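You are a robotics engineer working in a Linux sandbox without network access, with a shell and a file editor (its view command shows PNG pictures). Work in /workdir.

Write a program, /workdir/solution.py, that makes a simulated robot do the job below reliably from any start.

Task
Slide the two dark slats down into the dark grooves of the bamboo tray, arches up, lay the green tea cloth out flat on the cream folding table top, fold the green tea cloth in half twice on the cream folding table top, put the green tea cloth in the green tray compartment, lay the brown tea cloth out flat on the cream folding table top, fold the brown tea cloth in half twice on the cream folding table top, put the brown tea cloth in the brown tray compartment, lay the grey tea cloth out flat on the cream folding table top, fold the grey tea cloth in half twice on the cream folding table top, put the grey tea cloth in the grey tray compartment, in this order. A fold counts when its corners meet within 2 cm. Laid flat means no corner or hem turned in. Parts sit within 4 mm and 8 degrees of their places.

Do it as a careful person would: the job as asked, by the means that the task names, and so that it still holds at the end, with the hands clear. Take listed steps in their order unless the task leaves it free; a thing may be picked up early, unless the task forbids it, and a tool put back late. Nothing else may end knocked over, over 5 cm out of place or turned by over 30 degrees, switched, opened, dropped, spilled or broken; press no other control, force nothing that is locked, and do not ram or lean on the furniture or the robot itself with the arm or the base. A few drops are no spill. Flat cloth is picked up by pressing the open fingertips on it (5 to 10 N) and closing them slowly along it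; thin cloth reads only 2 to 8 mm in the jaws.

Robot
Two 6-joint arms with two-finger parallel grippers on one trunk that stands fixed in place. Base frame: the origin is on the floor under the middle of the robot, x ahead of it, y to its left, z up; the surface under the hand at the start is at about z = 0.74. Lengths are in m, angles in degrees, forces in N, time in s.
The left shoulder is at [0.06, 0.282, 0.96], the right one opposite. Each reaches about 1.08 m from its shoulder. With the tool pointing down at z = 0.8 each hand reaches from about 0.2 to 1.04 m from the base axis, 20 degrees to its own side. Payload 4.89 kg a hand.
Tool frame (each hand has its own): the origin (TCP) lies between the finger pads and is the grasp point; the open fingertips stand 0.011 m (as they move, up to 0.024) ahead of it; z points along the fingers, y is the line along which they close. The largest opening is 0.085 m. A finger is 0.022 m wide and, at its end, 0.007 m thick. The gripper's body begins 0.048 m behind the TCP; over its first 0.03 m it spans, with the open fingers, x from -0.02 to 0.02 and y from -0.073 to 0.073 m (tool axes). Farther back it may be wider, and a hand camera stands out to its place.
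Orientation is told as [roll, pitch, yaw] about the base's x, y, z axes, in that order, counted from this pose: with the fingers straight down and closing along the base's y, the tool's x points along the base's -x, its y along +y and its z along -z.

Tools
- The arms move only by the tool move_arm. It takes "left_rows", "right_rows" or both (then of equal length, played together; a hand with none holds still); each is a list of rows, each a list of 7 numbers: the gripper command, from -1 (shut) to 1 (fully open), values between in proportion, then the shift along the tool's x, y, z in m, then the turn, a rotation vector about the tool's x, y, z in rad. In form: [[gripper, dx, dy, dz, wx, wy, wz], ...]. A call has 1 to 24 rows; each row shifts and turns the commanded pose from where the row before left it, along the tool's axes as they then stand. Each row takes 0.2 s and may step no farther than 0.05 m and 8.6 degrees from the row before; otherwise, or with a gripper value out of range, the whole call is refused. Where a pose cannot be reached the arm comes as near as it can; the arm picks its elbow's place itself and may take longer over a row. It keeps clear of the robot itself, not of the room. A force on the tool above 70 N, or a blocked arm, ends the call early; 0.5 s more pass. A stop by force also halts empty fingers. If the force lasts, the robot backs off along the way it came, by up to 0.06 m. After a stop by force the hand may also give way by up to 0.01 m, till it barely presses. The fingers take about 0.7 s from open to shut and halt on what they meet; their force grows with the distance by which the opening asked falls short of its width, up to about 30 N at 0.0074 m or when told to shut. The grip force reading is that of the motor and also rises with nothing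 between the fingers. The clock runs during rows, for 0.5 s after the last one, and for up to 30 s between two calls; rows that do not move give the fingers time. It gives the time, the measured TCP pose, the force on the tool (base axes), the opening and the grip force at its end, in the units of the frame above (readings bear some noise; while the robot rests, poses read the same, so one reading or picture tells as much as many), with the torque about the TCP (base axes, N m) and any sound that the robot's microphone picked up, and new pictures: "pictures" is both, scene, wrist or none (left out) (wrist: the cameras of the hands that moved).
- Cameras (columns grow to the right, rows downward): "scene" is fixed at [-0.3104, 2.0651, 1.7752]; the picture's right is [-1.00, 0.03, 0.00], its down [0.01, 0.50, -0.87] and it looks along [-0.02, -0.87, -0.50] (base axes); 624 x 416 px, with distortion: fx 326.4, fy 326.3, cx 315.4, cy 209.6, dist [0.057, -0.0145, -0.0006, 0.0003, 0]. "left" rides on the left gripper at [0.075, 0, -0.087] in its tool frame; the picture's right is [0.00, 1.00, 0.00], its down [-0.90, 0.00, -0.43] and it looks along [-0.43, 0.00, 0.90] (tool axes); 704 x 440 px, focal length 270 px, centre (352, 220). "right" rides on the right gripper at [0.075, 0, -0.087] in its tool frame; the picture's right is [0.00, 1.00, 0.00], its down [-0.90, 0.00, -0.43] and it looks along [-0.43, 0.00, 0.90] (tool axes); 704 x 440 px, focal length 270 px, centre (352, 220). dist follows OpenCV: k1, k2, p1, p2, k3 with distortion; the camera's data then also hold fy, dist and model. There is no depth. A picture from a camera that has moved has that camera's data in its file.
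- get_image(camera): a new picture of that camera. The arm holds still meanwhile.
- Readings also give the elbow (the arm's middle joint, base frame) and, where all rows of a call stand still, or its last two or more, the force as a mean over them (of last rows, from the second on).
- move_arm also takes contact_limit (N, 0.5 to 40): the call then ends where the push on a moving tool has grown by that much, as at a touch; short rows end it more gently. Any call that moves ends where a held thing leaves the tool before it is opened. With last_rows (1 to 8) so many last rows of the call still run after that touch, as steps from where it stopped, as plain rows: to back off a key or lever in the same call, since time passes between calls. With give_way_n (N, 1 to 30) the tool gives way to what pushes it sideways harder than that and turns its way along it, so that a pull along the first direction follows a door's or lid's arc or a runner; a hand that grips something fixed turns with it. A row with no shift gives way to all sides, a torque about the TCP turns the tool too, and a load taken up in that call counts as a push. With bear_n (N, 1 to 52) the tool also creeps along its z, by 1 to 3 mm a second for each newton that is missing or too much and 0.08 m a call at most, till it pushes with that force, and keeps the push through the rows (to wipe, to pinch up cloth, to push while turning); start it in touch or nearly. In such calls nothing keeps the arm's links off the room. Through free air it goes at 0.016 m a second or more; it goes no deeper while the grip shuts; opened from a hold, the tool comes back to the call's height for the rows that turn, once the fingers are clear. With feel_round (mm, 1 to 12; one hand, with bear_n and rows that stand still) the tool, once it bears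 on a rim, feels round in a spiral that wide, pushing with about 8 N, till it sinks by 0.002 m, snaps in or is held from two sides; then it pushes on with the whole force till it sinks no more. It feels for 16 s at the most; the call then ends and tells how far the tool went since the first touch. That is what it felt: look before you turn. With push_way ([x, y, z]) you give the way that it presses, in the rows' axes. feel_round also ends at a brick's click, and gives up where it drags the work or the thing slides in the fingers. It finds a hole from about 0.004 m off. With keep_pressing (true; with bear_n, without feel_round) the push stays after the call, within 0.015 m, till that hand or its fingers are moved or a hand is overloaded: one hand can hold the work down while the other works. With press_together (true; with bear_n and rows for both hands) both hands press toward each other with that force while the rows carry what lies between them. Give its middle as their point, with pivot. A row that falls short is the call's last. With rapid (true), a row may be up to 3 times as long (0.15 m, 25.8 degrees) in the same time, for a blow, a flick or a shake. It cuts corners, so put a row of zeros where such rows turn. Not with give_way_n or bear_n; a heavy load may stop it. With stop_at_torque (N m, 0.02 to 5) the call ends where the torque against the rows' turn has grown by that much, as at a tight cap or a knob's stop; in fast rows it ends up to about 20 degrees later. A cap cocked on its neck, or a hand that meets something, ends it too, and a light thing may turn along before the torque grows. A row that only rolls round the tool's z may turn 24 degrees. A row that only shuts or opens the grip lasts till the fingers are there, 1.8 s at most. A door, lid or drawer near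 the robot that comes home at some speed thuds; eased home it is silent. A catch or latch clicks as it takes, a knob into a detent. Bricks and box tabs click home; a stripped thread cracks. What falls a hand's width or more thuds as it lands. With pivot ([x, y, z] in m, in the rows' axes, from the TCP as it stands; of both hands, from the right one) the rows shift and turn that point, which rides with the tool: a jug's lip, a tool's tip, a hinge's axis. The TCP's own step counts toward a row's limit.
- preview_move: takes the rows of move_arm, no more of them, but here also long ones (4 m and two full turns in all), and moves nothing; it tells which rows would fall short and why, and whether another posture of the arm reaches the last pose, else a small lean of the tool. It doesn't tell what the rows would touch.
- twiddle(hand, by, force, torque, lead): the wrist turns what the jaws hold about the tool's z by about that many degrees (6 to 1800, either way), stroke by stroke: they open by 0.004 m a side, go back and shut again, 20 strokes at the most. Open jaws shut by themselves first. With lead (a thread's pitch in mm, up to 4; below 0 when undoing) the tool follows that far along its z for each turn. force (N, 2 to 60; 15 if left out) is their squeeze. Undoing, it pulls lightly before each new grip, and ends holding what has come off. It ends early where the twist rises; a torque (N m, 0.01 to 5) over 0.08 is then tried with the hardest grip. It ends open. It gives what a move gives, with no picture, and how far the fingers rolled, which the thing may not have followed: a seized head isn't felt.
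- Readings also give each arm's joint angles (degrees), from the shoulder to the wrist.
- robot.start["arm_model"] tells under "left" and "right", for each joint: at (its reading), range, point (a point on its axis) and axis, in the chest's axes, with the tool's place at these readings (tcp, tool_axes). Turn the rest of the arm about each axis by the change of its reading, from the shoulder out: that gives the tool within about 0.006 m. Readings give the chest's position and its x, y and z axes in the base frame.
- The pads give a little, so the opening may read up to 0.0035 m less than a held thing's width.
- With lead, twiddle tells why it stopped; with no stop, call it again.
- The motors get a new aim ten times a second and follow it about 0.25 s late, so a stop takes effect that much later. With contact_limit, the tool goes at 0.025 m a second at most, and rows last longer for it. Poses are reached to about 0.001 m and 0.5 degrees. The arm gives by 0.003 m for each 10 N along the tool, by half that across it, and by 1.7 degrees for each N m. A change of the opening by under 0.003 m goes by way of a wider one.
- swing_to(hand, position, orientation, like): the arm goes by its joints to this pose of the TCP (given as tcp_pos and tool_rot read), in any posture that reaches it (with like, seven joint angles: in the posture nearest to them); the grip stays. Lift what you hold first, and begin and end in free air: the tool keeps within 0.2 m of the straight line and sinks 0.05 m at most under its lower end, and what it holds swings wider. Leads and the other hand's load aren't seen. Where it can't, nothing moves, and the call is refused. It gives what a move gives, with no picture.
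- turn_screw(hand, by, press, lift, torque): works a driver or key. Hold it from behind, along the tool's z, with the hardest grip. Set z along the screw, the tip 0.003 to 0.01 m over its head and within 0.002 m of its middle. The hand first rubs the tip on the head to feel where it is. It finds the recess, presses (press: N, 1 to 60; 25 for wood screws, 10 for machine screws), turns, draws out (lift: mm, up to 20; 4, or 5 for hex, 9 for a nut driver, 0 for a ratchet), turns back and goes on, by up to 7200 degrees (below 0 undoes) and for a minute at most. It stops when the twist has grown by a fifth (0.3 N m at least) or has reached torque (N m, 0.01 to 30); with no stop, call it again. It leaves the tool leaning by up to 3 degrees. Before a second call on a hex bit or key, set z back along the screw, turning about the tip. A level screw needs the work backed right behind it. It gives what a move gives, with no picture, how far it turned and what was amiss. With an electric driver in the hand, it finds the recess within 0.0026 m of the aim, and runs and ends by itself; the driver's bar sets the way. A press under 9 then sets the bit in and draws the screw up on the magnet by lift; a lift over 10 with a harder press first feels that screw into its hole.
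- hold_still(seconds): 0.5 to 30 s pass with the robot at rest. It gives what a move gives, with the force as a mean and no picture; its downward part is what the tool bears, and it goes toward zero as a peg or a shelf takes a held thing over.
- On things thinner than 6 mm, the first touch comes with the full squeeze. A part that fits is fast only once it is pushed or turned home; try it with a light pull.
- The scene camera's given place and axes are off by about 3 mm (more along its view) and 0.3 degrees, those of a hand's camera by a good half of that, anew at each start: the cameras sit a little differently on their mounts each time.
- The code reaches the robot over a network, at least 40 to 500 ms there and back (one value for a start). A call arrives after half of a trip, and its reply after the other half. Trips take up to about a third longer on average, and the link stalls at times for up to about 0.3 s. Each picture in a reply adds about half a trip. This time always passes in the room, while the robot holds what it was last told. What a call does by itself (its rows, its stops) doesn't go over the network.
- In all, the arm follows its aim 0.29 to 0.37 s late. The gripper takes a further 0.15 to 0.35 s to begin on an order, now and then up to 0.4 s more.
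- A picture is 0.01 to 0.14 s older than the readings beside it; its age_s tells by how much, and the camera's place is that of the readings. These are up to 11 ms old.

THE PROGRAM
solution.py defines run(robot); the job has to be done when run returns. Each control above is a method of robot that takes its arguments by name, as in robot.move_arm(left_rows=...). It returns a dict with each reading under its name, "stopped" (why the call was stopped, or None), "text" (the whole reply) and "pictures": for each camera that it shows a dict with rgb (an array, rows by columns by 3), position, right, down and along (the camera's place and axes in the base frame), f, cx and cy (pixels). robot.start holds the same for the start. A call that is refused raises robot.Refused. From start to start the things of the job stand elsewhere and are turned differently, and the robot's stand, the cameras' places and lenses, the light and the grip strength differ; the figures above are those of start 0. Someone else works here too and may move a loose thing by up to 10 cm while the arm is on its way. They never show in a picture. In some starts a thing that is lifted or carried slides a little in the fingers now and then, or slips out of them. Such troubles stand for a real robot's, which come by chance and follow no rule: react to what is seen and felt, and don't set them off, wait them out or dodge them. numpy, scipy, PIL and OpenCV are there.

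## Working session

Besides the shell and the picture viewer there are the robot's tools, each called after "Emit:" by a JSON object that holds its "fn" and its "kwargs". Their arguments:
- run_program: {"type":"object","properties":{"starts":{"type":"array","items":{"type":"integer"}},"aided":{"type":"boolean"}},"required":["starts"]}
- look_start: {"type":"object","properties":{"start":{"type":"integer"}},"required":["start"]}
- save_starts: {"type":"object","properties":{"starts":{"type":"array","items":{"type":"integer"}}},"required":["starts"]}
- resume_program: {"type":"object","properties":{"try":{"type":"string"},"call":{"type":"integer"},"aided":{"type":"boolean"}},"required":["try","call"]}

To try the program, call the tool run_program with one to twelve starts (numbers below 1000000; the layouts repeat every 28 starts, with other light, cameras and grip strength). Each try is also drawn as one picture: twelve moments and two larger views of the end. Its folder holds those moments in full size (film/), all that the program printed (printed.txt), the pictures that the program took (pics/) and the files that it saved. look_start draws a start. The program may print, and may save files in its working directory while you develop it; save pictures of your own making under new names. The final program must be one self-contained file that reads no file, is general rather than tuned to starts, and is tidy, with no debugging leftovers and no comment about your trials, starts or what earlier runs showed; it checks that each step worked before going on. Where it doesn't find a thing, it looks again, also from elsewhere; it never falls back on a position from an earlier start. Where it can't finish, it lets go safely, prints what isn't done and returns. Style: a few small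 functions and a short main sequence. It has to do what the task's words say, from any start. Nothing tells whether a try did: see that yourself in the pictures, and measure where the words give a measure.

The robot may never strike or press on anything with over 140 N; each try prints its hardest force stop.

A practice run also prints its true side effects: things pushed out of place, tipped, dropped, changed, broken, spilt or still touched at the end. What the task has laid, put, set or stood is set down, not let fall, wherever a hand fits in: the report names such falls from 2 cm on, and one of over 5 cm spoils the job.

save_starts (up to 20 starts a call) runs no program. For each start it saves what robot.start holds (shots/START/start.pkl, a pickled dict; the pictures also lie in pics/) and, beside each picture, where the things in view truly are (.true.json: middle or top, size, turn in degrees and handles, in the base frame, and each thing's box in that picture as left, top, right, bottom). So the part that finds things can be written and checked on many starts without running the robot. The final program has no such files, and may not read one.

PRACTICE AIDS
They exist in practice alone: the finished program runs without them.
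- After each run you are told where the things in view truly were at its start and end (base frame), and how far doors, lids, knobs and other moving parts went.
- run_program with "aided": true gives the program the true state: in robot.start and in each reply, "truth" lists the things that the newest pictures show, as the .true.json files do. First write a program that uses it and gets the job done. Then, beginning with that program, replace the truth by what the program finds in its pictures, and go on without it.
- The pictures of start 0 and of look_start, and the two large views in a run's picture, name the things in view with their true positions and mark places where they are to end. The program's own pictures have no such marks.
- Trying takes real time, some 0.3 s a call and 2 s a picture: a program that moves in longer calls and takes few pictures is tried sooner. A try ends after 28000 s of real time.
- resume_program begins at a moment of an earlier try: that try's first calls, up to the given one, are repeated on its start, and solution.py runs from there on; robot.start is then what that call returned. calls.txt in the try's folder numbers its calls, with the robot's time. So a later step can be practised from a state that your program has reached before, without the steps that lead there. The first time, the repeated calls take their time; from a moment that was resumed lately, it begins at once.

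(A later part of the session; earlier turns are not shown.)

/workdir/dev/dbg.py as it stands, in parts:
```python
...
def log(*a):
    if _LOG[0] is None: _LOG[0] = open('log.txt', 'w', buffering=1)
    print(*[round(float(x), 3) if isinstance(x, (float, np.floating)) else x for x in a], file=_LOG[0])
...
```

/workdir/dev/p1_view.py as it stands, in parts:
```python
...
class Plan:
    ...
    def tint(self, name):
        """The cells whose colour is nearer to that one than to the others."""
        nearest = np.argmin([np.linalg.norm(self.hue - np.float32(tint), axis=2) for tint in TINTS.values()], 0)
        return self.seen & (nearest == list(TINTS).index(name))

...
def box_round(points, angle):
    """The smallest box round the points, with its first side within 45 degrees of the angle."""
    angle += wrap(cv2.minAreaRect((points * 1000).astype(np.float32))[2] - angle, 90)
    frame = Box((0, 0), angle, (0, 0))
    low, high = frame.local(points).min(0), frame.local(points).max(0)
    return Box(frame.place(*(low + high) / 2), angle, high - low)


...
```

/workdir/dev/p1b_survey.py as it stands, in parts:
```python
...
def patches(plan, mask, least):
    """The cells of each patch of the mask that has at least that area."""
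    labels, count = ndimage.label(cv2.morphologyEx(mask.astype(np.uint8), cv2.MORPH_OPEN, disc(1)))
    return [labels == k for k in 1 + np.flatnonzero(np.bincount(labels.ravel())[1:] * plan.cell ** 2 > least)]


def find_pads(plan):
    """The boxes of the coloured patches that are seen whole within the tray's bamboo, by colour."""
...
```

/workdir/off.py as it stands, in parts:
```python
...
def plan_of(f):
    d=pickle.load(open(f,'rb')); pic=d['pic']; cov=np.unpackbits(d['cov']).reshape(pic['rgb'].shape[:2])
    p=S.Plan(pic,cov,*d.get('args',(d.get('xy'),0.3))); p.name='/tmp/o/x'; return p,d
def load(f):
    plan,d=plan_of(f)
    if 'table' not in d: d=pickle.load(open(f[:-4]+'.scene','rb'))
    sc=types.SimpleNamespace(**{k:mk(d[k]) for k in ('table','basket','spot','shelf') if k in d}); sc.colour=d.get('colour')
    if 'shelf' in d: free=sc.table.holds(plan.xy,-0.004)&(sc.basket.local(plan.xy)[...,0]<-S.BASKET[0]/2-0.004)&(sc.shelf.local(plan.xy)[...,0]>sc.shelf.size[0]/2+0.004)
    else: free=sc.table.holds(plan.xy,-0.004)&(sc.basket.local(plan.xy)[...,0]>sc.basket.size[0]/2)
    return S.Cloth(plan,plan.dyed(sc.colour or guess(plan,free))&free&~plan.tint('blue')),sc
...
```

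Emit:
{"fn": "run_program", "kwargs": {"starts": [114,116,119,120,122,124,125,127,129,130,132,133], "aided": true}}

```text
start 114: the program ran to its end; ended at 171 s after 117 calls; force stops 0; side effects: none; picture: runs/016_start114/film.png
truly, at the start (base frame, m): bamboo tray middle [0.608, -0.208, 0.756], turned -135.0 degrees; dark slat middle [0.383, 0.038, 0.765], turned -135.0 degrees; dark slat middle [0.412, 0.01, 0.765], turned -135.0 degrees; green tea cloth middle [0.646, 0.032, 0.758]; cream folding table top top [0.957, 0.188, 0.74], turned -135.0 degrees; green tray compartment top [0.491, -0.092, 0.747], turned -135.0 degrees; brown tea cloth middle [0.784, -0.073, 0.758]; brown tray compartment top [0.608, -0.208, 0.747], turned -135.0 degrees; grey tea cloth middle [0.922, -0.172, 0.761]; grey tray compartment top [0.725, -0.325, 0.747], turned -135.0 degrees; narrow basket middle [0.781, -0.068, 0.757], turned -127.0 degrees
truly, at the end (base frame, m): bamboo tray middle [0.609, -0.209, 0.756], turned -135.0 degrees; dark slat middle [0.551, -0.151, 0.768], turned -135.0 degrees; dark slat middle [0.667, -0.267, 0.768], turned -135.0 degrees; green tea cloth middle [0.646, 0.032, 0.758]; cream folding table top top [0.957, 0.188, 0.74], turned -135.0 degrees; green tray compartment top [0.492, -0.092, 0.747], turned -135.0 degrees; brown tea cloth middle [0.784, -0.073, 0.758]; brown tray compartment top [0.609, -0.209, 0.747], turned -135.0 degrees; grey tea cloth middle [0.922, -0.172, 0.761]; grey tray compartment top [0.726, -0.325, 0.747], turned -135.0 degrees; narrow basket middle [0.781, -0.068, 0.757], turned -127.0 degrees
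done

start 116: the program ran to its end; ended at 113 s after 63 calls; force stops 0; side effects: none; picture: runs/016_start116/film.png
truly, at the start (base frame, m): bamboo tray middle [0.655, -0.245, 0.756], turned -136.0 degrees; dark slat middle [0.419, 0.003, 0.765], turned -135.0 degrees; dark slat middle [0.447, -0.025, 0.765], turned -135.0 degrees; green tea cloth middle [0.692, 0.057, 0.758]; cream folding table top top [0.992, 0.152, 0.74], turned -135.0 degrees; green tray compartment top [0.54, -0.127, 0.747], turned -136.0 degrees; brown tea cloth middle [0.803, -0.077, 0.758]; brown tray compartment top [0.655, -0.245, 0.747], turned -136.0 degrees; grey tea cloth middle [0.914, -0.205, 0.761]; grey tray compartment top [0.769, -0.364, 0.747], turned -136.0 degrees; narrow basket middle [0.801, -0.071, 0.757], turned -140.0 degrees
truly, at the end (base frame, m): bamboo tray middle [0.653, -0.244, 0.756], turned -136.0 degrees; dark slat middle [0.596, -0.183, 0.768], turned -136.0 degrees; dark slat middle [0.71, -0.302, 0.768], turned -136.0 degrees; green tea cloth middle [0.692, 0.057, 0.758]; cream folding table top top [0.992, 0.152, 0.74], turned -135.0 degrees; green tray compartment top [0.538, -0.125, 0.747], turned -136.0 degrees; brown tea cloth middle [0.803, -0.077, 0.758]; brown tray compartment top [0.653, -0.244, 0.747], turned -136.0 degrees; grey tea cloth middle [0.914, -0.205, 0.761]; grey tray compartment top [0.768, -0.362, 0.747], turned -136.0 degrees; narrow basket middle [0.801, -0.071, 0.757], turned -140.0 degrees
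done

start 119: the program ran to its end; ended at 151 s after 91 calls; force stops 0; side effects: none; picture: runs/016_start119/film.png
truly, at the start (base frame, m): bamboo tray middle [0.634, -0.222, 0.756], turned -134.0 degrees; dark slat middle [0.419, 0.003, 0.765], turned -135.0 degrees; dark slat middle [0.455, -0.018, 0.765], turned -135.0 degrees; green tea cloth middle [0.781, 0.092, 0.758]; cream folding table top top [0.992, 0.152, 0.74], turned -135.0 degrees; green tray compartment top [0.516, -0.106, 0.747], turned -134.0 degrees; brown tea cloth middle [0.864, -0.061, 0.758]; brown tray compartment top [0.634, -0.222, 0.747], turned -134.0 degrees; grey tea cloth middle [0.95, -0.207, 0.761]; grey tray compartment top [0.752, -0.338, 0.747], turned -134.0 degrees; narrow basket middle [0.864, -0.055, 0.757], turned -151.0 degrees
truly, at the end (base frame, m): bamboo tray middle [0.634, -0.221, 0.756], turned -134.0 degrees; dark slat middle [0.498, -0.087, 0.78], turned -133.0 degrees; dark slat middle [0.692, -0.279, 0.768], turned -134.0 degrees; green tea cloth middle [0.781, 0.092, 0.758]; cream folding table top top [0.992, 0.152, 0.74], turned -135.0 degrees; green tray compartment top [0.516, -0.106, 0.747], turned -134.0 degrees; brown tea cloth middle [0.864, -0.061, 0.758]; brown tray compartment top [0.634, -0.221, 0.747], turned -134.0 degrees; grey tea cloth middle [0.95, -0.207, 0.761]; grey tray compartment top [0.751, -0.337, 0.747], turned -134.0 degrees; narrow basket middle [0.864, -0.055, 0.757], turned -151.0 degrees
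the tray's compartments are not to be seen

start 120: the program ran to its end; ended at 88 s after 61 calls; force stops 0; side effects: none; picture: runs/016_start120/film.png
truly, at the start (base frame, m): bamboo tray middle [0.649, -0.233, 0.756], turned -135.0 degrees; dark slat middle [0.419, 0.003, 0.765], turned -135.0 degrees; dark slat middle [0.447, -0.025, 0.765], turned -135.0 degrees; green tea cloth middle [0.709, 0.145, 0.758]; cream folding table top top [0.992, 0.152, 0.74], turned -135.0 degrees; green tray compartment top [0.532, -0.117, 0.747], turned -135.0 degrees; brown tea cloth middle [0.803, -0.002, 0.758]; brown tray compartment top [0.649, -0.233, 0.747], turned -135.0 degrees; grey tea cloth middle [0.898, -0.142, 0.761]; grey tray compartment top [0.766, -0.349, 0.747], turned -135.0 degrees; narrow basket middle [0.802, 0.004, 0.757], turned -147.0 degrees
truly, at the end (base frame, m): bamboo tray middle [0.648, -0.232, 0.756], turned -135.0 degrees; dark slat middle [0.589, -0.173, 0.768], turned -135.0 degrees; dark slat middle [0.706, -0.29, 0.768], turned -135.0 degrees; green tea cloth middle [0.709, 0.145, 0.758]; cream folding table top top [0.992, 0.152, 0.74], turned -135.0 degrees; green tray compartment top [0.531, -0.115, 0.747], turned -135.0 degrees; brown tea cloth middle [0.803, -0.002, 0.758]; brown tray compartment top [0.648, -0.232, 0.747], turned -135.0 degrees; grey tea cloth middle [0.898, -0.142, 0.761]; grey tray compartment top [0.764, -0.348, 0.747], turned -135.0 degrees; narrow basket middle [0.802, 0.004, 0.757], turned -147.0 degrees
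done

start 122: the program ran to its end; ended at 96 s after 63 calls; force stops 0; side effects: none; picture: runs/016_start122/film.png
truly, at the start (base frame, m): bamboo tray middle [0.633, -0.227, 0.756], turned -136.0 degrees; dark slat middle [0.419, 0.003, 0.765], turned -135.0 degrees; dark slat middle [0.447, -0.025, 0.765], turned -135.0 degrees; green tea cloth middle [0.675, 0.103, 0.758]; cream folding table top top [0.992, 0.152, 0.74], turned -135.0 degrees; green tray compartment top [0.518, -0.109, 0.747], turned -136.0 degrees; brown tea cloth middle [0.821, 0.008, 0.758]; brown tray compartment top [0.633, -0.227, 0.747], turned -136.0 degrees; grey tea cloth middle [0.965, -0.08, 0.761]; grey tray compartment top [0.748, -0.345, 0.747], turned -136.0 degrees; narrow basket middle [0.818, 0.013, 0.757], turned -123.0 degrees
truly, at the end (base frame, m): bamboo tray middle [0.634, -0.228, 0.756], turned -136.0 degrees; dark slat middle [0.577, -0.169, 0.768], turned -136.0 degrees; dark slat middle [0.692, -0.287, 0.768], turned -136.0 degrees; green tea cloth middle [0.675, 0.103, 0.758]; cream folding table top top [0.992, 0.152, 0.74], turned -135.0 degrees; green tray compartment top [0.519, -0.11, 0.747], turned -136.0 degrees; brown tea cloth middle [0.821, 0.008, 0.758]; brown tray compartment top [0.634, -0.228, 0.747], turned -136.0 degrees; grey tea cloth middle [0.965, -0.08, 0.761]; grey tray compartment top [0.749, -0.346, 0.747], turned -136.0 degrees; narrow basket middle [0.818, 0.013, 0.757], turned -123.0 degrees
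done

start 124: the program ran to its end; ended at 141 s after 84 calls; force stops 0; side effects: none; picture: runs/016_start124/film.png
truly, at the start (base frame, m): bamboo tray middle [0.615, -0.194, 0.756], turned -135.0 degrees; dark slat middle [0.383, 0.038, 0.765], turned -135.0 degrees; dark slat middle [0.412, 0.01, 0.765], turned -135.0 degrees; green tea cloth middle [0.692, 0.138, 0.758]; cream folding table top top [0.957, 0.188, 0.74], turned -135.0 degrees; green tray compartment top [0.499, -0.077, 0.747], turned -135.0 degrees; brown tea cloth middle [0.815, 0.015, 0.758]; brown tray compartment top [0.615, -0.194, 0.747], turned -135.0 degrees; grey tea cloth middle [0.939, -0.101, 0.761]; grey tray compartment top [0.732, -0.31, 0.747], turned -135.0 degrees
truly, at the end (base frame, m): bamboo tray middle [0.616, -0.194, 0.756], turned -135.0 degrees; dark slat middle [0.382, 0.039, 0.765], turned -135.0 degrees; dark slat middle [0.401, 0.024, 0.759], turned -135.0 degrees; green tea cloth middle [0.692, 0.138, 0.758]; cream folding table top top [0.957, 0.188, 0.74], turned -135.0 degrees; green tray compartment top [0.499, -0.077, 0.747], turned -135.0 degrees; brown tea cloth middle [0.815, 0.015, 0.758]; brown tray compartment top [0.616, -0.194, 0.747], turned -135.0 degrees; grey tea cloth middle [0.939, -0.101, 0.761]; grey tray compartment top [0.733, -0.31, 0.747], turned -135.0 degrees; narrow basket middle [0.813, 0.021, 0.757], turned -134.0 degrees
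no standing slat is to be seen

start 125: the program ran to its end; ended at 162 s after 103 calls; force stops 0; side effects: none; picture: runs/016_start125/film.png
truly, at the start (base frame, m): bamboo tray middle [0.644, -0.241, 0.756], turned -136.0 degrees; dark slat middle [0.419, 0.003, 0.765], turned -135.0 degrees; dark slat middle [0.447, -0.025, 0.765], turned -135.0 degrees; green tea cloth middle [0.78, 0.086, 0.758]; cream folding table top top [0.992, 0.152, 0.74], turned -135.0 degrees; green tray compartment top [0.528, -0.124, 0.747], turned -136.0 degrees; brown tea cloth middle [0.886, -0.053, 0.758]; brown tray compartment top [0.644, -0.241, 0.747], turned -136.0 degrees; grey tea cloth middle [0.993, -0.184, 0.761]; grey tray compartment top [0.759, -0.359, 0.747], turned -136.0 degrees
truly, at the end (base frame, m): bamboo tray middle [0.644, -0.241, 0.756], turned -136.0 degrees; dark slat middle [0.419, 0.003, 0.765], turned -135.0 degrees; dark slat middle [0.455, -0.037, 0.756], turned -141.0 degrees; green tea cloth middle [0.78, 0.086, 0.758]; cream folding table top top [0.992, 0.152, 0.74], turned -135.0 degrees; green tray compartment top [0.529, -0.123, 0.747], turned -136.0 degrees; brown tea cloth middle [0.886, -0.053, 0.758]; brown tray compartment top [0.644, -0.241, 0.747], turned -136.0 degrees; grey tea cloth middle [0.993, -0.184, 0.761]; grey tray compartment top [0.76, -0.359, 0.747], turned -136.0 degrees; narrow basket middle [0.885, -0.047, 0.757], turned -142.0 degrees
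no standing slat is to be seen

start 127: the program ran to its end; ended at 112 s after 68 calls; force stops 0; side effects: none; picture: runs/016_start127/film.png
truly, at the start (base frame, m): bamboo tray middle [0.651, -0.229, 0.756], turned -135.0 degrees; dark slat middle [0.419, 0.003, 0.765], turned -135.0 degrees; dark slat middle [0.447, -0.025, 0.765], turned -135.0 degrees; green tea cloth middle [0.615, 0.066, 0.758]; cream folding table top top [0.992, 0.152, 0.74], turned -135.0 degrees; green tray compartment top [0.534, -0.112, 0.747], turned -135.0 degrees; brown tea cloth middle [0.739, -0.056, 0.758]; brown tray compartment top [0.651, -0.229, 0.747], turned -135.0 degrees; grey tea cloth middle [0.864, -0.171, 0.761]; grey tray compartment top [0.767, -0.346, 0.747], turned -135.0 degrees; narrow basket middle [0.737, -0.05, 0.757], turned -134.0 degrees
truly, at the end (base frame, m): bamboo tray middle [0.651, -0.229, 0.756], turned -135.0 degrees; dark slat middle [0.592, -0.171, 0.768], turned -135.0 degrees; dark slat middle [0.709, -0.288, 0.768], turned -135.0 degrees; green tea cloth middle [0.615, 0.066, 0.758]; cream folding table top top [0.992, 0.152, 0.74], turned -135.0 degrees; green tray compartment top [0.534, -0.112, 0.747], turned -135.0 degrees; brown tea cloth middle [0.739, -0.056, 0.758]; brown tray compartment top [0.651, -0.229, 0.747], turned -135.0 degrees; grey tea cloth middle [0.864, -0.171, 0.761]; grey tray compartment top [0.767, -0.346, 0.747], turned -135.0 degrees; narrow basket middle [0.737, -0.05, 0.757], turned -134.0 degrees
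the tray's compartments are not to be seen

start 129: the program ran to its end; ended at 100 s after 64 calls; force stops 0; side effects: none; picture: runs/016_start129/film.png
truly, at the start (base frame, m): bamboo tray middle [0.657, -0.244, 0.756], turned -134.0 degrees; dark slat middle [0.413, 0.036, 0.761], turned -138.0 degrees; dark slat middle [0.447, -0.025, 0.765], turned -135.0 degrees; green tea cloth middle [0.695, 0.068, 0.758]; cream folding table top top [0.992, 0.152, 0.74], turned -135.0 degrees; green tray compartment top [0.538, -0.13, 0.747], turned -134.0 degrees; brown tea cloth middle [0.832, -0.04, 0.758]; brown tray compartment top [0.657, -0.244, 0.747], turned -134.0 degrees; grey tea cloth middle [0.968, -0.14, 0.761]; grey tray compartment top [0.775, -0.359, 0.747], turned -134.0 degrees
truly, at the end (base frame, m): bamboo tray middle [0.656, -0.244, 0.756], turned -134.0 degrees; dark slat middle [0.596, -0.186, 0.768], turned -134.0 degrees; dark slat middle [0.716, -0.3, 0.768], turned -134.0 degrees; green tea cloth middle [0.695, 0.068, 0.758]; cream folding table top top [0.992, 0.152, 0.74], turned -135.0 degrees; green tray compartment top [0.537, -0.129, 0.747], turned -134.0 degrees; brown tea cloth middle [0.832, -0.04, 0.758]; brown tray compartment top [0.656, -0.244, 0.747], turned -134.0 degrees; grey tea cloth middle [0.968, -0.14, 0.761]; grey tray compartment top [0.775, -0.358, 0.747], turned -134.0 degrees; narrow basket middle [0.83, -0.034, 0.757], turned -128.0 degrees
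done

start 130: the program ran to its end; ended at 85 s after 58 calls; force stops 0; side effects: none; picture: runs/016_start130/film.png
truly, at the start (base frame, m): bamboo tray middle [0.615, -0.194, 0.756], turned -135.0 degrees; dark slat middle [0.383, 0.038, 0.765], turned -135.0 degrees; dark slat middle [0.412, 0.01, 0.765], turned -135.0 degrees; green tea cloth middle [0.651, 0.194, 0.758]; cream folding table top top [0.957, 0.188, 0.74], turned -135.0 degrees; green tray compartment top [0.499, -0.077, 0.747], turned -135.0 degrees; brown tea cloth middle [0.78, 0.077, 0.758]; brown tray compartment top [0.615, -0.194, 0.747], turned -135.0 degrees; grey tea cloth middle [0.909, -0.033, 0.761]; grey tray compartment top [0.732, -0.31, 0.747], turned -135.0 degrees; narrow basket middle [0.778, 0.083, 0.757], turned -132.0 degrees
truly, at the end (base frame, m): bamboo tray middle [0.616, -0.194, 0.756], turned -135.0 degrees; dark slat middle [0.559, -0.136, 0.768], turned -135.0 degrees; dark slat middle [0.675, -0.252, 0.768], turned -135.0 degrees; green tea cloth middle [0.651, 0.194, 0.758]; cream folding table top top [0.957, 0.188, 0.74], turned -135.0 degrees; green tray compartment top [0.499, -0.078, 0.747], turned -135.0 degrees; brown tea cloth middle [0.78, 0.077, 0.758]; brown tray compartment top [0.616, -0.194, 0.747], turned -135.0 degrees; grey tea cloth middle [0.909, -0.033, 0.761]; grey tray compartment top [0.733, -0.311, 0.747], turned -135.0 degrees; narrow basket middle [0.778, 0.083, 0.757], turned -132.0 degrees
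done

start 132: the program ran to its end; ended at 401 s after 244 calls; force stops 0; side effects: none; picture: runs/016_start132/film.png
truly, at the start (base frame, m): bamboo tray middle [0.564, -0.157, 0.756], turned -134.0 degrees; dark slat middle [0.348, 0.074, 0.765], turned -135.0 degrees; dark slat middle [0.376, 0.045, 0.765], turned -135.0 degrees; green tea cloth middle [0.595, 0.225, 0.758]; cream folding table top top [0.922, 0.223, 0.74], turned -135.0 degrees; green tray compartment top [0.445, -0.043, 0.747], turned -134.0 degrees; brown tea cloth middle [0.699, 0.085, 0.758]; brown tray compartment top [0.564, -0.157, 0.747], turned -134.0 degrees; grey tea cloth middle [0.804, -0.048, 0.761]; grey tray compartment top [0.684, -0.271, 0.747], turned -134.0 degrees; narrow basket middle [0.698, 0.091, 0.757], turned -143.0 degrees
truly, at the end (base frame, m): bamboo tray middle [0.563, -0.155, 0.756], turned -133.0 degrees; dark slat middle [0.504, -0.097, 0.768], turned -133.0 degrees; dark slat middle [0.623, -0.211, 0.768], turned -133.0 degrees; green tea cloth middle [0.595, 0.225, 0.758]; cream folding table top top [0.922, 0.223, 0.74], turned -135.0 degrees; green tray compartment top [0.443, -0.041, 0.747], turned -133.0 degrees; brown tea cloth middle [0.699, 0.085, 0.758]; brown tray compartment top [0.563, -0.155, 0.747], turned -133.0 degrees; grey tea cloth middle [0.804, -0.048, 0.761]; grey tray compartment top [0.683, -0.268, 0.747], turned -133.0 degrees; narrow basket middle [0.698, 0.091, 0.757], turned -143.0 degrees
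done

start 133: the program ran to its end; ended at 408 s after 282 calls; force stops 0; side effects: none; picture: runs/016_start133/film.png
truly, at the start (base frame, m): bamboo tray middle [0.591, -0.176, 0.756], turned -135.0 degrees; dark slat middle [0.348, 0.074, 0.765], turned -135.0 degrees; dark slat middle [0.392, 0.016, 0.761], turned -139.0 degrees; green tea cloth middle [0.629, 0.249, 0.758]; cream folding table top top [0.922, 0.223, 0.74], turned -135.0 degrees; green tray compartment top [0.474, -0.06, 0.747], turned -135.0 degrees; brown tea cloth middle [0.728, 0.105, 0.758]; brown tray compartment top [0.591, -0.176, 0.747], turned -135.0 degrees; grey tea cloth middle [0.827, -0.031, 0.761]; grey tray compartment top [0.708, -0.292, 0.747], turned -135.0 degrees; narrow basket middle [0.727, 0.111, 0.757], turned -145.0 degrees
truly, at the end (base frame, m): bamboo tray middle [0.591, -0.176, 0.756], turned -135.0 degrees; dark slat middle [0.342, 0.072, 0.775], turned -135.0 degrees; dark slat middle [0.375, 0.042, 0.756], turned -156.0 degrees; green tea cloth middle [0.629, 0.249, 0.758]; cream folding table top top [0.922, 0.223, 0.74], turned -135.0 degrees; green tray compartment top [0.474, -0.06, 0.747], turned -135.0 degrees; brown tea cloth middle [0.728, 0.105, 0.758]; brown tray compartment top [0.591, -0.176, 0.747], turned -135.0 degrees; grey tea cloth middle [0.827, -0.031, 0.761]; grey tray compartment top [0.708, -0.293, 0.747], turned -135.0 degrees; narrow basket middle [0.727, 0.111, 0.757], turned -145.0 degrees
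no standing slat is to be seen
```

```bash
cd /workdir; cat > slog.py <<'E'
import sys,re
for s in sys.argv[2:]:
    o=[]
    for l in open(f'runs/{sys.argv[1]}_start{s}/log.txt'):
        l=l.strip()
        if l[0]=='#':
            if 'STOP' in l:
                m=re.search(r'h([\d.]+) .* w([\d.]+)',l); o.append(f"STOP(h{m[1]} w{m[2]}{'' if 'changed by as much' in l else ' '+l.split('STOP')[1]})")
        elif l.startswith('set'): o.append('set'+l.split()[1])
        elif l.startswith('pushed'): o.append('pushed%.1f'%float(l[l.index('[')+1:-1].split()[2]))
        elif ' slat ' in l: o.append(l[:4]+':'+' '.join(str(round(float(x),1)) for x in re.findall(r'-?\d+\.\d*',l)))
        elif ' tray ' in l: o.append(l[:4]+'T')
        else: o.append(l[:28])
    print('==',s,' | '.join(o)[:1500])
E
python3 slog.py 016 114 116 119 120 122 124 125 127 129 130 132 133
```

```text
== 114 TRAY [ 0.611 -0.207] 45.153  | k002T | k003:14.9 293.0 45.0 165.2 9.4 | k004:14.9 292.9 44.8 167.6 8.1 | set0 | STOP(h0.053 w4.8) | set0.001 | STOP(h0.053 w4.8) | set-0.001 | pushed-2.1 | k005T | SEATED 51.8 | k006T | k007:15.7 334.5 44.8 166.7 7.8 | k008:16.2 333.8 44.9 167.3 6.9 | set0 | STOP(h0.054 w4.6) | set0.001 | STOP(h0.053 w4.6) | set-0.001 | STOP(h0.052 w4.6) | set0.003 | STOP(h0.053 w4.6) | set-0.003 | STOP(h0.053 w4.6) | set0.004 | STOP(h0.054 w4.6) | set-0.004 | STOP(h0.054 w4.6) | set0 | pushed8.6 | set0.001 | pushed-1.2 | k009T | k010:18.5 334.1 45.2 165.5 8.3 | k011:18.3 333.1 45.1 167.9 6.8 | set0 | pushed-3.9 | k012T | SEATED 168.4 | TABLE 45.759 -0.195
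== 116 TRAY [ 0.653 -0.244] 44.044  | k002T | k003:2.0 302.3 44.9 164.5 8.4 | k004:2.8 302.0 44.9 166.7 7.8 | set0 | STOP(h0.054 w5.0) | set0.001 | STOP(h0.054 w5.0) | set-0.001 | pushed-2.1 | k005T | SEATED 64.2 | k006T | k007:2.7 342.1 44.9 164.8 9.2 | k008:3.0 340.9 44.9 166.9 7.1 | set0 | pushed-0.2 | k009T | SEATED 109.3 | TABLE 45.038 -0.246
== 119 TRAY [ 0.632 -0.223] 45.57 { | k002T | k003:19.5 268.6 45.2 169.0 9.8 | k004:19.5 271.1 45.1 170.5 7.2 | set0 | STOP(h0.051 w4.8) | set0.001 | STOP(h0.055 w4.8) | set-0.001 | pushed-1.0 | k005T | SEATED 56.7 | k006T | k007:9.2 311.2 44.9 169.7 7.1 | k008:9.7 310.5 44.9 170.8 6.3 | set0 | STOP(h0.053 w4.6) | set0.001 | STOP(h0.053 w4.6) | set-0.001 | STOP(h0.054 w4.6) | set0.003 | STOP(h0.054 w4.6) | set-0.003 | STOP(h0.055 w4.6) | set0.004 | STOP(h0.055 w4.6) | set-0.004 | STOP(h0.055 w4.6) | STOP(h0.100 w0.2  row 7 (right hand): the held thing left the tool; the commanded pose is now the measured)
== 120 TRAY [ 0.649 -0.232] 44.987  | k002T | k003:1.9 289.1 44.7 165.9 8.7 | k004:2.5 290.4 44.7 167.2 7.8 | set0 | STOP(h0.051 w4.6) | set0.001 | STOP(h0.054 w4.6) | set-0.001 | pushed-2.5 | k005T | SEATED 49.1 | k006T | k007:3.5 329.9 44.6 165.5 7.8 | k008:3.7 329.6 44.7 167.3 6.8 | set0 | pushed-1.6 | k009T | SEATED 85.5 | TABLE 44.857 -0.249
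== 122 TRAY [ 0.634 -0.225] 44.074  | k002T | k003:4.9 272.4 44.7 166.9 9.6 | k004:5.2 274.6 44.7 169.0 8.5 | set0 | STOP(h0.052 w4.7) | set0.001 | STOP(h0.053 w4.7) | set-0.001 | pushed-2.9 | k005T | SEATED 55.1 | k006T | k007:5.9 315.3 44.6 166.2 7.1 | k008:5.8 314.1 44.7 169.4 7.6 | set0 | pushed-2.1 | k009T | SEATED 93.0 | TABLE 45.091 -0.248
== 124 TRAY [ 0.618 -0.195] 44.991  | k002T | k003:-1.6 286.8 44.8 167.3 8.5 | k004:-0.7 288.5 44.9 170.1 7.9 | set0 | STOP(h0.052 w4.7) | set0.001 | STOP(h0.052 w4.7) | set-0.001 | STOP(h0.052 w4.7) | set0.003 | STOP(h0.053 w4.7) | set-0.003 | STOP(h0.054 w4.7) | set0.004 | STOP(h0.053 w4.7) | set-0.004 | STOP(h0.055 w4.7) | set0 | pushed9.1 | set0.001 | pushed9.2 | set-0.001 | pushed9.1 | set0.003 | pushed8.8 | set-0.003 | pushed9.0 | k005T | k006:0.7 310.6 44.5 167.2 51.6 | k007:0.4 311.2 44.4 167.4 52.3 | k008:0.1 311.1 44.3 167.2 51.8 | k009:-0.0 311.1 44.2 167.5 51.7 | k010:-0.0 311.1 44.4 167.2 51.7 | k011:0.1 311.0 44.2 167.5 51.8 | k012:0.0 311.1 44.4 167.2 51.7 | k013:0.0 311.1 44.2 167.3 51.7
== 125 TRAY [ 0.642 -0.238] 44.435  | k002T | k003:9.5 291.7 45.0 165.2 8.5 | k004:10.2 291.8 44.9 166.2 7.8 | set0 | STOP(h0.053 w4.7) | set0.001 | STOP(h0.054 w4.7) | set-0.001 | STOP(h0.054 w4.7) | set0.003 | STOP(h0.054 w4.7) | set-0.003 | STOP(h0.053 w4.7) | set0.004 | STOP(h0.054 w4.7) | set-0.004 | STOP(h0.054 w4.7) | set0 | pushed8.8 | set0.001 | pushed9.1 | set-0.001 | pushed8.9 | set0.003 | pushed8.7 | set-0.003 | pushed8.6 | set0.004 | pushed8.6 | set-0.004 | pushed8.6 | k005T | k006:6.5 278.5 38.7 162.7 43.9 | k007:7.1 277.6 38.9 160.2 41.8 | k008:6.9 277.5 38.9 160.4 41.6 | k009:6.7 277.5 38.9 160.2 41.9 | k010:6.7 277.7 38.8 160.4 41.8 | k011:6.8 277.7 38.9 160.2 41.6 | k012:6.7 277.8 38.8 160.3 41.7 | k013:6.7 277.4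 38.8 160.2 41.8
== 127 TRAY [ 0.65  -0.231] 45.247  | k002T | k003:1.3 287.1 45.3 166.9 9.9 | k004:0.8 288.2 45.2 168.6 9.6 | set0 | STOP(h0.053 w4.8) | set0.001 | STOP(h0.053 w4.8) | set-0.001 | pushed-3.0 | k005T | SEATED 57.0 | k006T | k007:0.8 329.4 45.0 165.5 7.8 | k008:0.8 326.9 45.1 168.3 9.3 | set0 | pushed0.5 | k010T
== 129 TRAY [ 0.657 -0.243] 45.982  | k002T | k003:9.9 302.8 44.9 166.6 8.5 | k004:10.1 301.5 44.8 167.9 10.4 | set0 | STOP(h0.056 w4.9) | set0.001 | STOP(h0.056 w4.9) | set-0.001 | pushed-0.6 | k005T | SEATED 51.8 | k006T | k007:32.1 369.8 42.4 165.7 11.5 | k008:31.6 369.2 42.3 165.9 6.1 | set0 | STOP(h0.058 w4.8) | set0.001 | pushed1.6 | k009T | SEATED 97.2 | TABLE 45.478 -0.248
== 130 TRAY [ 0.614 -0.196] 45.04 { | k002T | k003:-1.3 287.0 45.0 166.7 7.8 | k004:-0.8 288.6 44.9 169.4 7.4 | set0 | STOP(h0.054 w4.7) | set0.001 | STOP(h0.055 w4.7) | set-0.001 | STOP(h0.054 w4.7) | set0.003 | pushed-1.2 | k005T | SEATED 50.1 | k006T | k007:-0.8 329.1 44.9 168.2 7.3 | k008:-0.8 328.5 45.0 169.7 6.7 | set0 | pushed-2.6 | k009T | SEATED 82.3 | TABLE 45.056 -0.2
== 132 TRAY [ 0.563 -0.157] 46.449  | k002T | k003:16.8 273.6 45.0 166.9 9.9 | k004:16.2 275.9 44.9 168.9 8.8 | set0 | STOP(h0.053 w4.8) | set0.001 | STOP(h0.052 w4.8) | set-0.001 | STOP(h0.051 w4.8) | set0.003 | STOP(h0.054 w4.8) | set-0.003 | STOP(h0.053 w4.8) | set0.004 | STOP(h0.054 w4.8) | set-0.004 | STOP(h0.054 w4.8) | set0 | pushed8.8 | set0.001 | pushed8.8 | set-0.001 | pushed8.9 | set0.003 | pushed8.7 | set-0.003 | pushed8.8 | set0.004 | pushed8.7 | set-0.004 | pushed8.8 | k005T | k006:13.6 273.9 45.1 166.2 9.2 | k007:13.7 274.3 44.9 168.8 12.3 | set0 | STOP(h0.053 w4.7) | set0.001 | STOP(h0.052 w4.7) | set-0.001 | STOP(h0.052 w4.7) | set0.003 | STOP(h0.052 w4.7) | set-0.003 | STOP(h0.052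 w4.7) | set0.004 | STOP(h0.054 w4.7) | set-0.004 | STOP(h0.053 w4.7) | set0 | pushed-1.6 | k008T | k009:13.8 273.6 44.9 167.2 9.9 | k010:13.1 275.8 45.0 168.9 8.5 | set0 | STOP(h0.053 w4.8) | set0.001 | STOP(h0.054 w4.8) | set-0.001 | STOP(h0.051 w4.8) | set0.003 | STOP(h0.054 w4.8) | set-0.003 | STOP(h0.053 w4.8) | set0.004 | STOP(h0.054 w4.8) | set-0.004 | STOP(h0.053 w4.8) | set0 | pushed9.8 | set0.001 | pushed9.8 | set-0.001 | pushed10.0 | set0.003 | pushed9.9 | set-0.003 | pushed10.0 | set0.004 | pushed9.8 | set-0.004 | pushed10.0 | k011T | k012:11.2 273.3 44.8 166.5 9.6 | k013:10.8 275.6 44.8 168.6 8.5 | set0 | pushed-2.3 | k014T | SEATED 365.1 | k015T | k016:17.5 314.6 44.9 164.9 7.1 | k017:17.8 314.2 45.0 169.0 7.1 | set0 | pushed-2.8 | k018T | SEATED 398.1 | TABLE 45.382 -0.145
== 133 TRAY [ 0.589 -0.173] 45.217  | k002T | k003:-4.2 276.9 41.4 164.2 8.4 | k004:-4.2 277.2 41.3 163.1 6.3 | set0 | STOP(h0.059 w4.8) | set0.001 | STOP(h0.060 w4.8) | set-0.001 | STOP(h0.059 w4.8) | set0.003 | STOP(h0.060 w4.8) | set-0.003 | STOP(h0.059 w4.8) | set0.004 | STOP(h0.059 w4.8) | set-0.004 | STOP(h0.059 w4.8) | set0 | pushed0.1 | k005T | k006:-4.5 280.6 41.5 164.2 8.0 | k007:-4.1 281.4 41.3 163.0 6.6 | set0 | STOP(h0.059 w4.7) | set0.001 | STOP(h0.059 w4.7) | set-0.001 | STOP(h0.060 w4.7) | set0.003 | STOP(h0.059 w4.7) | set-0.003 | STOP(h0.060 w4.7) | set0.004 | STOP(h0.058 w4.7) | set-0.004 | STOP(h0.059 w4.7) | set0 | pushed-0.4 | k008T | k009:-4.0 286.1 41.2 163.8 7.7 | k010:-4.5 287.0 41.2 162.8 7.1 | set0 | STOP(h0.060 w4.7) | set0.001 | STOP(h0.060 w4.7) | set-0.001 | STOP(h0.060 w4.7) | set0.003 | STOP(h0.060 w4.7) | set-0.003 | STOP(h0.060 w4.7) | set0.004 | STOP(h0.060 w4.7) | set-0.004 | STOP(h0.061 w4.7) | set0 | STOP(h0.042 w4.7) | set0.001 | STOP(h0.042 w4.7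) | set-0.001 | STOP(h0.042 w4.7) | set0.003 | STOP(h0.042 w4.7) | set-0.003 | STOP(h0.042 w4.7) | set0.004 | STOP(h0.042 w4.7) | set-0.004 | STOP(h0.042 w4.7) | k011T | k012:-8.4 291.4 41.7 167.0 8.2 | k013:-8.7 292.2 41.3 168.8 7.3 | k014T | k015:2.2 307.4 23.8 163.3 41.8 | k016:6.8 330.1 25.5 166.3 88.9 | k017:6.1 348.7 45.0 166.2 8.7 | k018:6.3 348.3 45.0 166.5 7.1 | set0 | STOP(h0.057 w4.9) | set0.001 | STOP(h0.057 w4.9) | set-0.001 | STOP(h0.057 w4.9) | set0.003 | STOP(h0.057 w4.9) | set-0.003 |
```

```bash
cd /workdir; head -48 runs/016_start124/log.txt | cut -c1-150; head -36 runs/016_start133/log.txt | cut -c1-150
```

```text
  #2 t3 n6 2.8/3s R 0.633 -0.124 h0.298 y45 l10 w85.3 L 0.601 0.360 h0.299 y-60 l0 w85.3
TRAY [ 0.618 -0.195] 44.991 {'grey': -0.165, 'brown': 0.0, 'green': 0.165}
  #4 t6 n5 3.1/3s R 0.715 -0.213 h0.137 y45 l10 w85.3
k002_right tray [ 617.451 -194.386] 44.993
  #6 t9 n8 3.2/4s R 0.439 0.065 h0.259 y45 l10 w85.3
k003_right slat (array([ -1.616, 286.802]), np.float64(44.8), array([167.279,   8.534]))
  #8 t12 n4 2.4/2s R 0.453 0.047 h0.136 y45 l10 w85.3
k004_right slat (array([ -0.713, 288.52 ]), np.float64(44.9), array([170.1  ,   7.859]))
  #10 t14 n3 2.7/3s R 0.412 0.010 h0.110 y45 l0 w18.5
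  #11 t16 n3 1.5/2s R 0.411 0.008 h0.054 y45 l0 w18.5
  #12 t17 n2 1.3/2s R 0.413 0.009 h0.055 y45 l0 w18.5
  #13 t19 n6 2.1/4s R 0.414 0.009 h0.027 y45 l1 w18.5
  #14 t21 n1 1.5/3s R 0.413 0.010 h0.026 y45 l1 w4.7 F[-3.   3.  -0.2]
  #15 t22 n3 1.6/3s R 0.413 0.008 h0.047 y45 l1 w4.7
  #16 t24 n2 1.3/3s R 0.414 0.010 h0.081 y45 l1 w4.7
  #17 t27 n11 3.2/6s R 0.675 -0.253 h0.084 y45 l1 w4.7
  #18 t28 n2 1.3/3s R 0.674 -0.253 h0.065 y45 l1 w4.7
  #19 t29 n2 1.3/3s R 0.677 -0.254 h0.064 y45 l0 w4.7
  #20 t31 n2 1.3/2s R 0.676 -0.253 h0.064 y45 l0 w4.7
  #21 t32 n2 1.3/2s R 0.675 -0.253 h0.064 y45 l0 w4.7
set 0 [-0.728 -0.141 31.7    0.006]
  #22 t34 n9 2.5/5s R 0.676 -0.252 h0.052 y45 l0 e[1 1 6] w4.7 STOP row 9 (right hand): the force on the tool changed by as much as was asked; the com
  #23 t36 n2 1.3/3s R 0.677 -0.252 h0.064 y45 l0 w4.7
set 0.001 [ 0.06  -0.368 32.001  0.007]
  #24 t38 n10 2.7/5s R 0.676 -0.251 h0.052 y45 l0 e[0 1 6] w4.7 STOP row 10 (right hand): the force on the tool changed by as much as was asked; the c
  #25 t40 n2 1.3/3s R 0.675 -0.254 h0.064 y45 l0 w4.7
set -0.001 [ 0.368 -0.063 32.1    0.007]
  #26 t42 n10 2.6/6s R 0.675 -0.253 h0.052 y45 l0 e[0 0 6] w4.7 STOP row 9 (right hand): the force on the tool changed by as much as was asked; the co
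  #27 t44 n2 1.4/3s R 0.677 -0.252 h0.064 y45 l0 w4.7
  #28 t45 n2 1.4/2s R 0.679 -0.251 h0.065 y45 l0 w4.7
  #29 t46 n2 1.3/4s R 0.678 -0.251 h0.065 y45 l0 w4.7
set 0.003 [ 0.022  0.45  32.7   -0.093]
  #30 t49 n10 2.6/5s R 0.677 -0.251 h0.053 y45 l0 e[0 0 7] w4.7 STOP row 8 (right hand): the force on the tool changed by as much as was asked; the co
  #31 t50 n2 1.3/3s R 0.673 -0.254 h0.064 y45 l0 w4.7
  #32 t52 n2 1.3/3s R 0.675 -0.255 h0.064 y45 l0 w4.7
  #33 t53 n2 1.4/3s R 0.675 -0.254 h0.065 y45 l1 w4.7
  #34 t54 n2 1.3/2s R 0.674 -0.254 h0.064 y45 l0 w4.7
set -0.003 [ 0.129  0.356 32.3   -0.093]
  #35 t57 n10 2.3/4s R 0.674 -0.254 h0.054 y45 l0 e[0 1 8] w4.7 STOP row 8 (right hand): the force on the tool changed by as much as was asked; the co
  #36 t58 n2 1.3/3s R 0.678 -0.249 h0.065 y45 l0 w4.7
  #37 t59 n2 1.4/2s R 0.679 -0.250 h0.064 y45 l0 w4.7
set 0.004 [ 0.361  0.09  31.7   -0.093]
  #38 t62 n9 2.3/4s R 0.678 -0.250 h0.053 y45 l0 e[0 0 7] w4.7 STOP row 8 (right hand): the force on the tool changed by as much as was asked; the com
  #39 t63 n2 1.3/2s R 0.673 -0.255 h0.064 y45 l0 w4.7
set -0.004 [ 0.078  0.109 32.3   -0.093]
  #40 t65 n10 2.3/5s R 0.673 -0.256 h0.055 y45 l0 e[0 0 9] w4.7 STOP row 7 (right hand): the force on the tool changed by as much as was asked; the co
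  #41 t67 n3 1.5/3s R 0.673 -0.255 h0.100 y45 l0 w4.7
  #42 t70 n11 3.2/6s R 0.411 0.008 h0.101 y45 l0 w4.7
  #2 t3 n6 2.6/3s R 0.632 -0.130 h0.297 y45 l10 w85.3 L 0.600 0.360 h0.299 y-60 l0 w85.1
TRAY [ 0.589 -0.173] 45.217 {'grey': -0.165, 'brown': 0.0, 'green': 0.165}
  #4 t5 n5 2.5/3s R 0.683 -0.193 h0.137 y45 l10 e[-3 -1 -1] w85.3
k002_right tray [ 589.304 -172.898] 45.19
  #6 t8 n8 2.7/3s R 0.409 0.086 h0.257 y45 l10 w85.3
k003_right slat (array([ -4.225, 276.888]), np.float64(41.4), array([164.218,   8.352]))
  #8 t10 n4 1.9/2s R 0.432 0.058 h0.137 y45 l10 e[3 0 0] w85.3
k004_right slat (array([ -4.225, 277.229]), np.float64(41.3), array([163.113,   6.337]))
  #10 t12 n3 2.4/2s R 0.388 0.019 h0.111 y42 l0 w17.3
  #11 t14 n3 1.4/3s R 0.389 0.018 h0.054 y42 l0 w17.3
  #12 t15 n2 1.1/1s R 0.390 0.020 h0.055 y41 l0 w17.3
  #13 t16 n2 1.1/1s R 0.391 0.020 h0.056 y42 l0 w17.3
  #14 t17 n2 1.2/1s R 0.390 0.019 h0.055 y41 l0 w17.3
  #15 t19 n6 1.9/2s R 0.389 0.019 h0.027 y42 l0 w17.3
  #16 t20 n1 1.6/3s R 0.389 0.019 h0.027 y41 l0 w4.8
  #17 t22 n3 1.3/2s R 0.390 0.019 h0.047 y41 l0 w4.8
  #18 t23 n2 1.1/2s R 0.390 0.019 h0.081 y41 l0 w4.8
  #19 t26 n11 2.9/5s R 0.648 -0.230 h0.083 y45 l0 w4.8
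  #20 t27 n2 1.2/3s R 0.647 -0.230 h0.065 y45 l0 w4.8
  #21 t28 n2 1.1/2s R 0.647 -0.231 h0.064 y45 l0 w4.8
  #22 t29 n2 1.1/2s R 0.649 -0.232 h0.064 y45 l0 w4.8
  #23 t30 n2 1.2/2s R 0.648 -0.231 h0.064 y46 l0 w4.8
set 0 [ 0.648  0.399 31.6    0.41 ]
  #24 t32 n9 1.5/3s R 0.647 -0.231 h0.059 y46 l0 e[ 0  0 13] w4.8 STOP row 4 (right hand): the force on the tool changed by as much as was asked; the 
  #25 t33 n2 1.1/3s R 0.648 -0.230 h0.064 y45 l0 w4.8
set 0.001 [-0.468 -0.122 32.4   -0.19 ]
  #26 t34 n10 1.6/3s R 0.649 -0.230 h0.060 y45 l1 e[ 0  0 14] w4.8 STOP row 5 (right hand): the force on the tool changed by as much as was asked; the
  #27 t36 n2 1.1/2s R 0.647 -0.232 h0.063 y45 l0 w4.8
  #28 t37 n2 1.2/2s R 0.648 -0.232 h0.065 y46 l0 w4.8
  #29 t38 n2 1.1/2s R 0.647 -0.231 h0.064 y45 l0 w4.8
  #30 t39 n2 1.1/3s R 0.647 -0.232 h0.064 y45 l0 w4.8
set -0.001 [-0.139 -0.319 31.801 -0.19 ]
  #31 t41 n9 1.6/3s R 0.647 -0.232 h0.059 y45 l0 e[ 0  0 13] w4.8 STOP row 5 (right hand): the force on the tool changed by as much as was asked; the 
  #32 t42 n2 1.2/2s R 0.650 -0.230 h0.065 y45 l0 w4.8
  #33 t43 n2 1.1/1s R 0.649 -0.229 h0.064 y45 l0 w4.8
set 0.003 [-0.143  0.337 31.5   -0.19 ]
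```

```bash
cd /workdir
cat > pk.py <<'E'
import sys,glob,pickle,numpy as np
from PIL import Image,ImageDraw
cols,w=int(sys.argv[1]),int(sys.argv[2]); h=w*440//704
fs=[f for a in sys.argv[3:] for f in sorted(glob.glob(f'/workdir/runs/{a}*.pkl'))]
W=Image.new('RGB',(cols*w,(len(fs)+cols-1)//cols*h))
for i,f in enumerate(fs):
    a=pickle.load(open(f,'rb'))['pic']['rgb'].astype(float); a=np.clip(a*215/np.percentile(a,97),0,255).astype(np.uint8)
    im=Image.fromarray(a).resize((w,h),Image.LANCZOS); ImageDraw.Draw(im).text((2,2),f[14:-4],fill=(255,255,0)); W.paste(im,(i%cols*w,i//cols*h))
W.save('/workdir/v/a.jpg',quality=88)
E
python3 pk.py 3 600 '016_start119/k0[01][09]' '016_start127/k01[012]' 016_start124/k007 016_start125/k007 016_start133/k016 016_start127/k009
```

```text
(no output)
```

View /workdir/v/a.jpg

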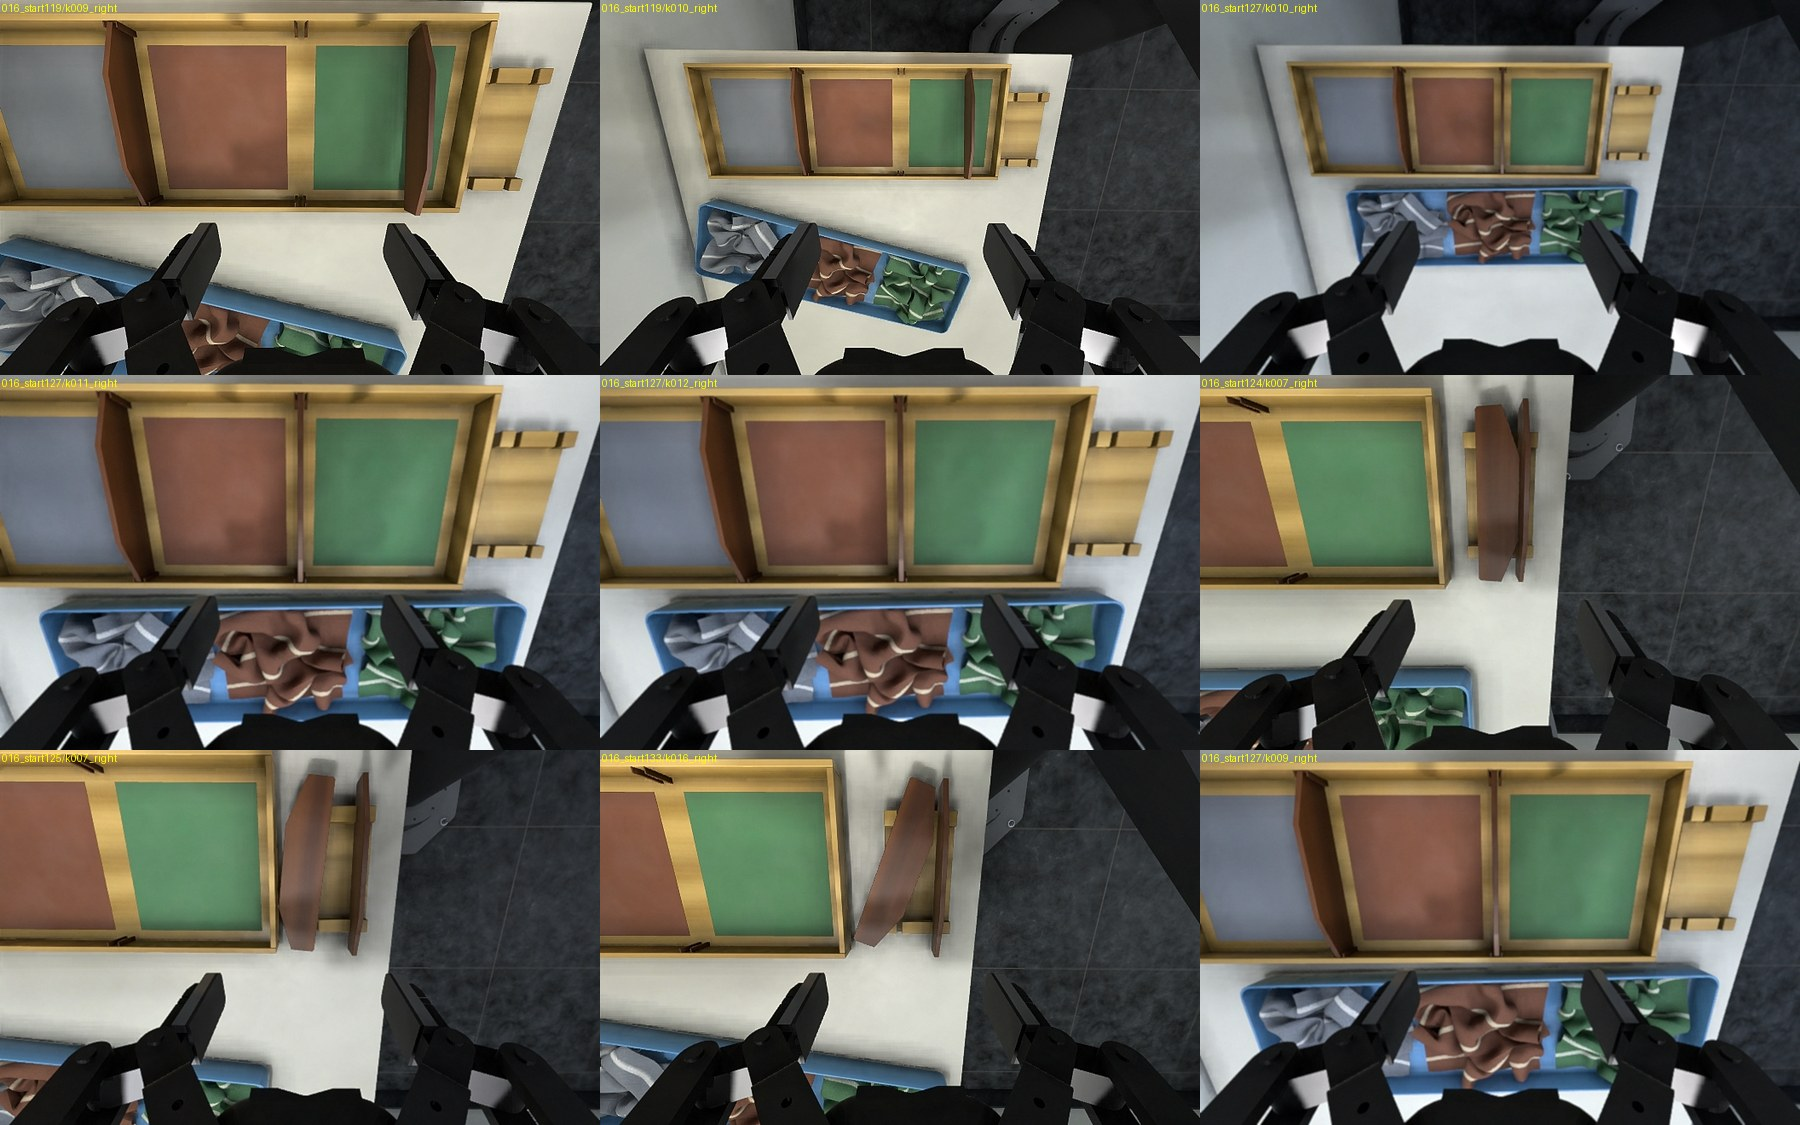

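```bash
cd /workdir; cat > /tmp/t4.py <<'E'
import sys; sys.path.insert(0,'/workdir')
from off import *
from PIL import Image
ims=[]
for f in ['016_start127/k009','016_start127/k011','016_start127/k002','016_start119/k009']:
    p,d=plan_of(glob.glob(f'/workdir/runs/{f}*.pkl')[0])
    print(f,[np.round(S.box_round(p.xy[c],45).size,3) for c in S.patches(p,p.seen&~p.tint('bamboo'),0.01)],list(S.find_pads(p)), np.median(p.hue[190:200,190:200].reshape(-1,2),0))
    rgb=np.clip(p.rgb*200/np.percentile(p.rgb,95),0,255); m=p.tint('bamboo')
    ims.append(np.vstack([rgb,np.repeat(m[...,None]*255,3,2)]).astype(np.uint8))
Image.fromarray(np.hstack(ims)).save('/workdir/v/a.jpg',quality=90)
E
python3 - < /tmp/t4.py
```

```text
016_start127/k009 [array([0.389, 0.389])] [] [0.15  0.028]
016_start127/k011 [array([0.389, 0.389])] [] [ 0.17  -0.001]
016_start127/k002 [array([0.148, 0.139]), array([0.159, 0.153]), array([0.152, 0.196])] ['grey', 'brown'] [ 0.173 -0.42 ]
016_start119/k009 [array([0.151, 0.137]), array([0.148, 0.103]), array([0.154, 0.196])] ['brown'] [ 0.204 -0.445]
```

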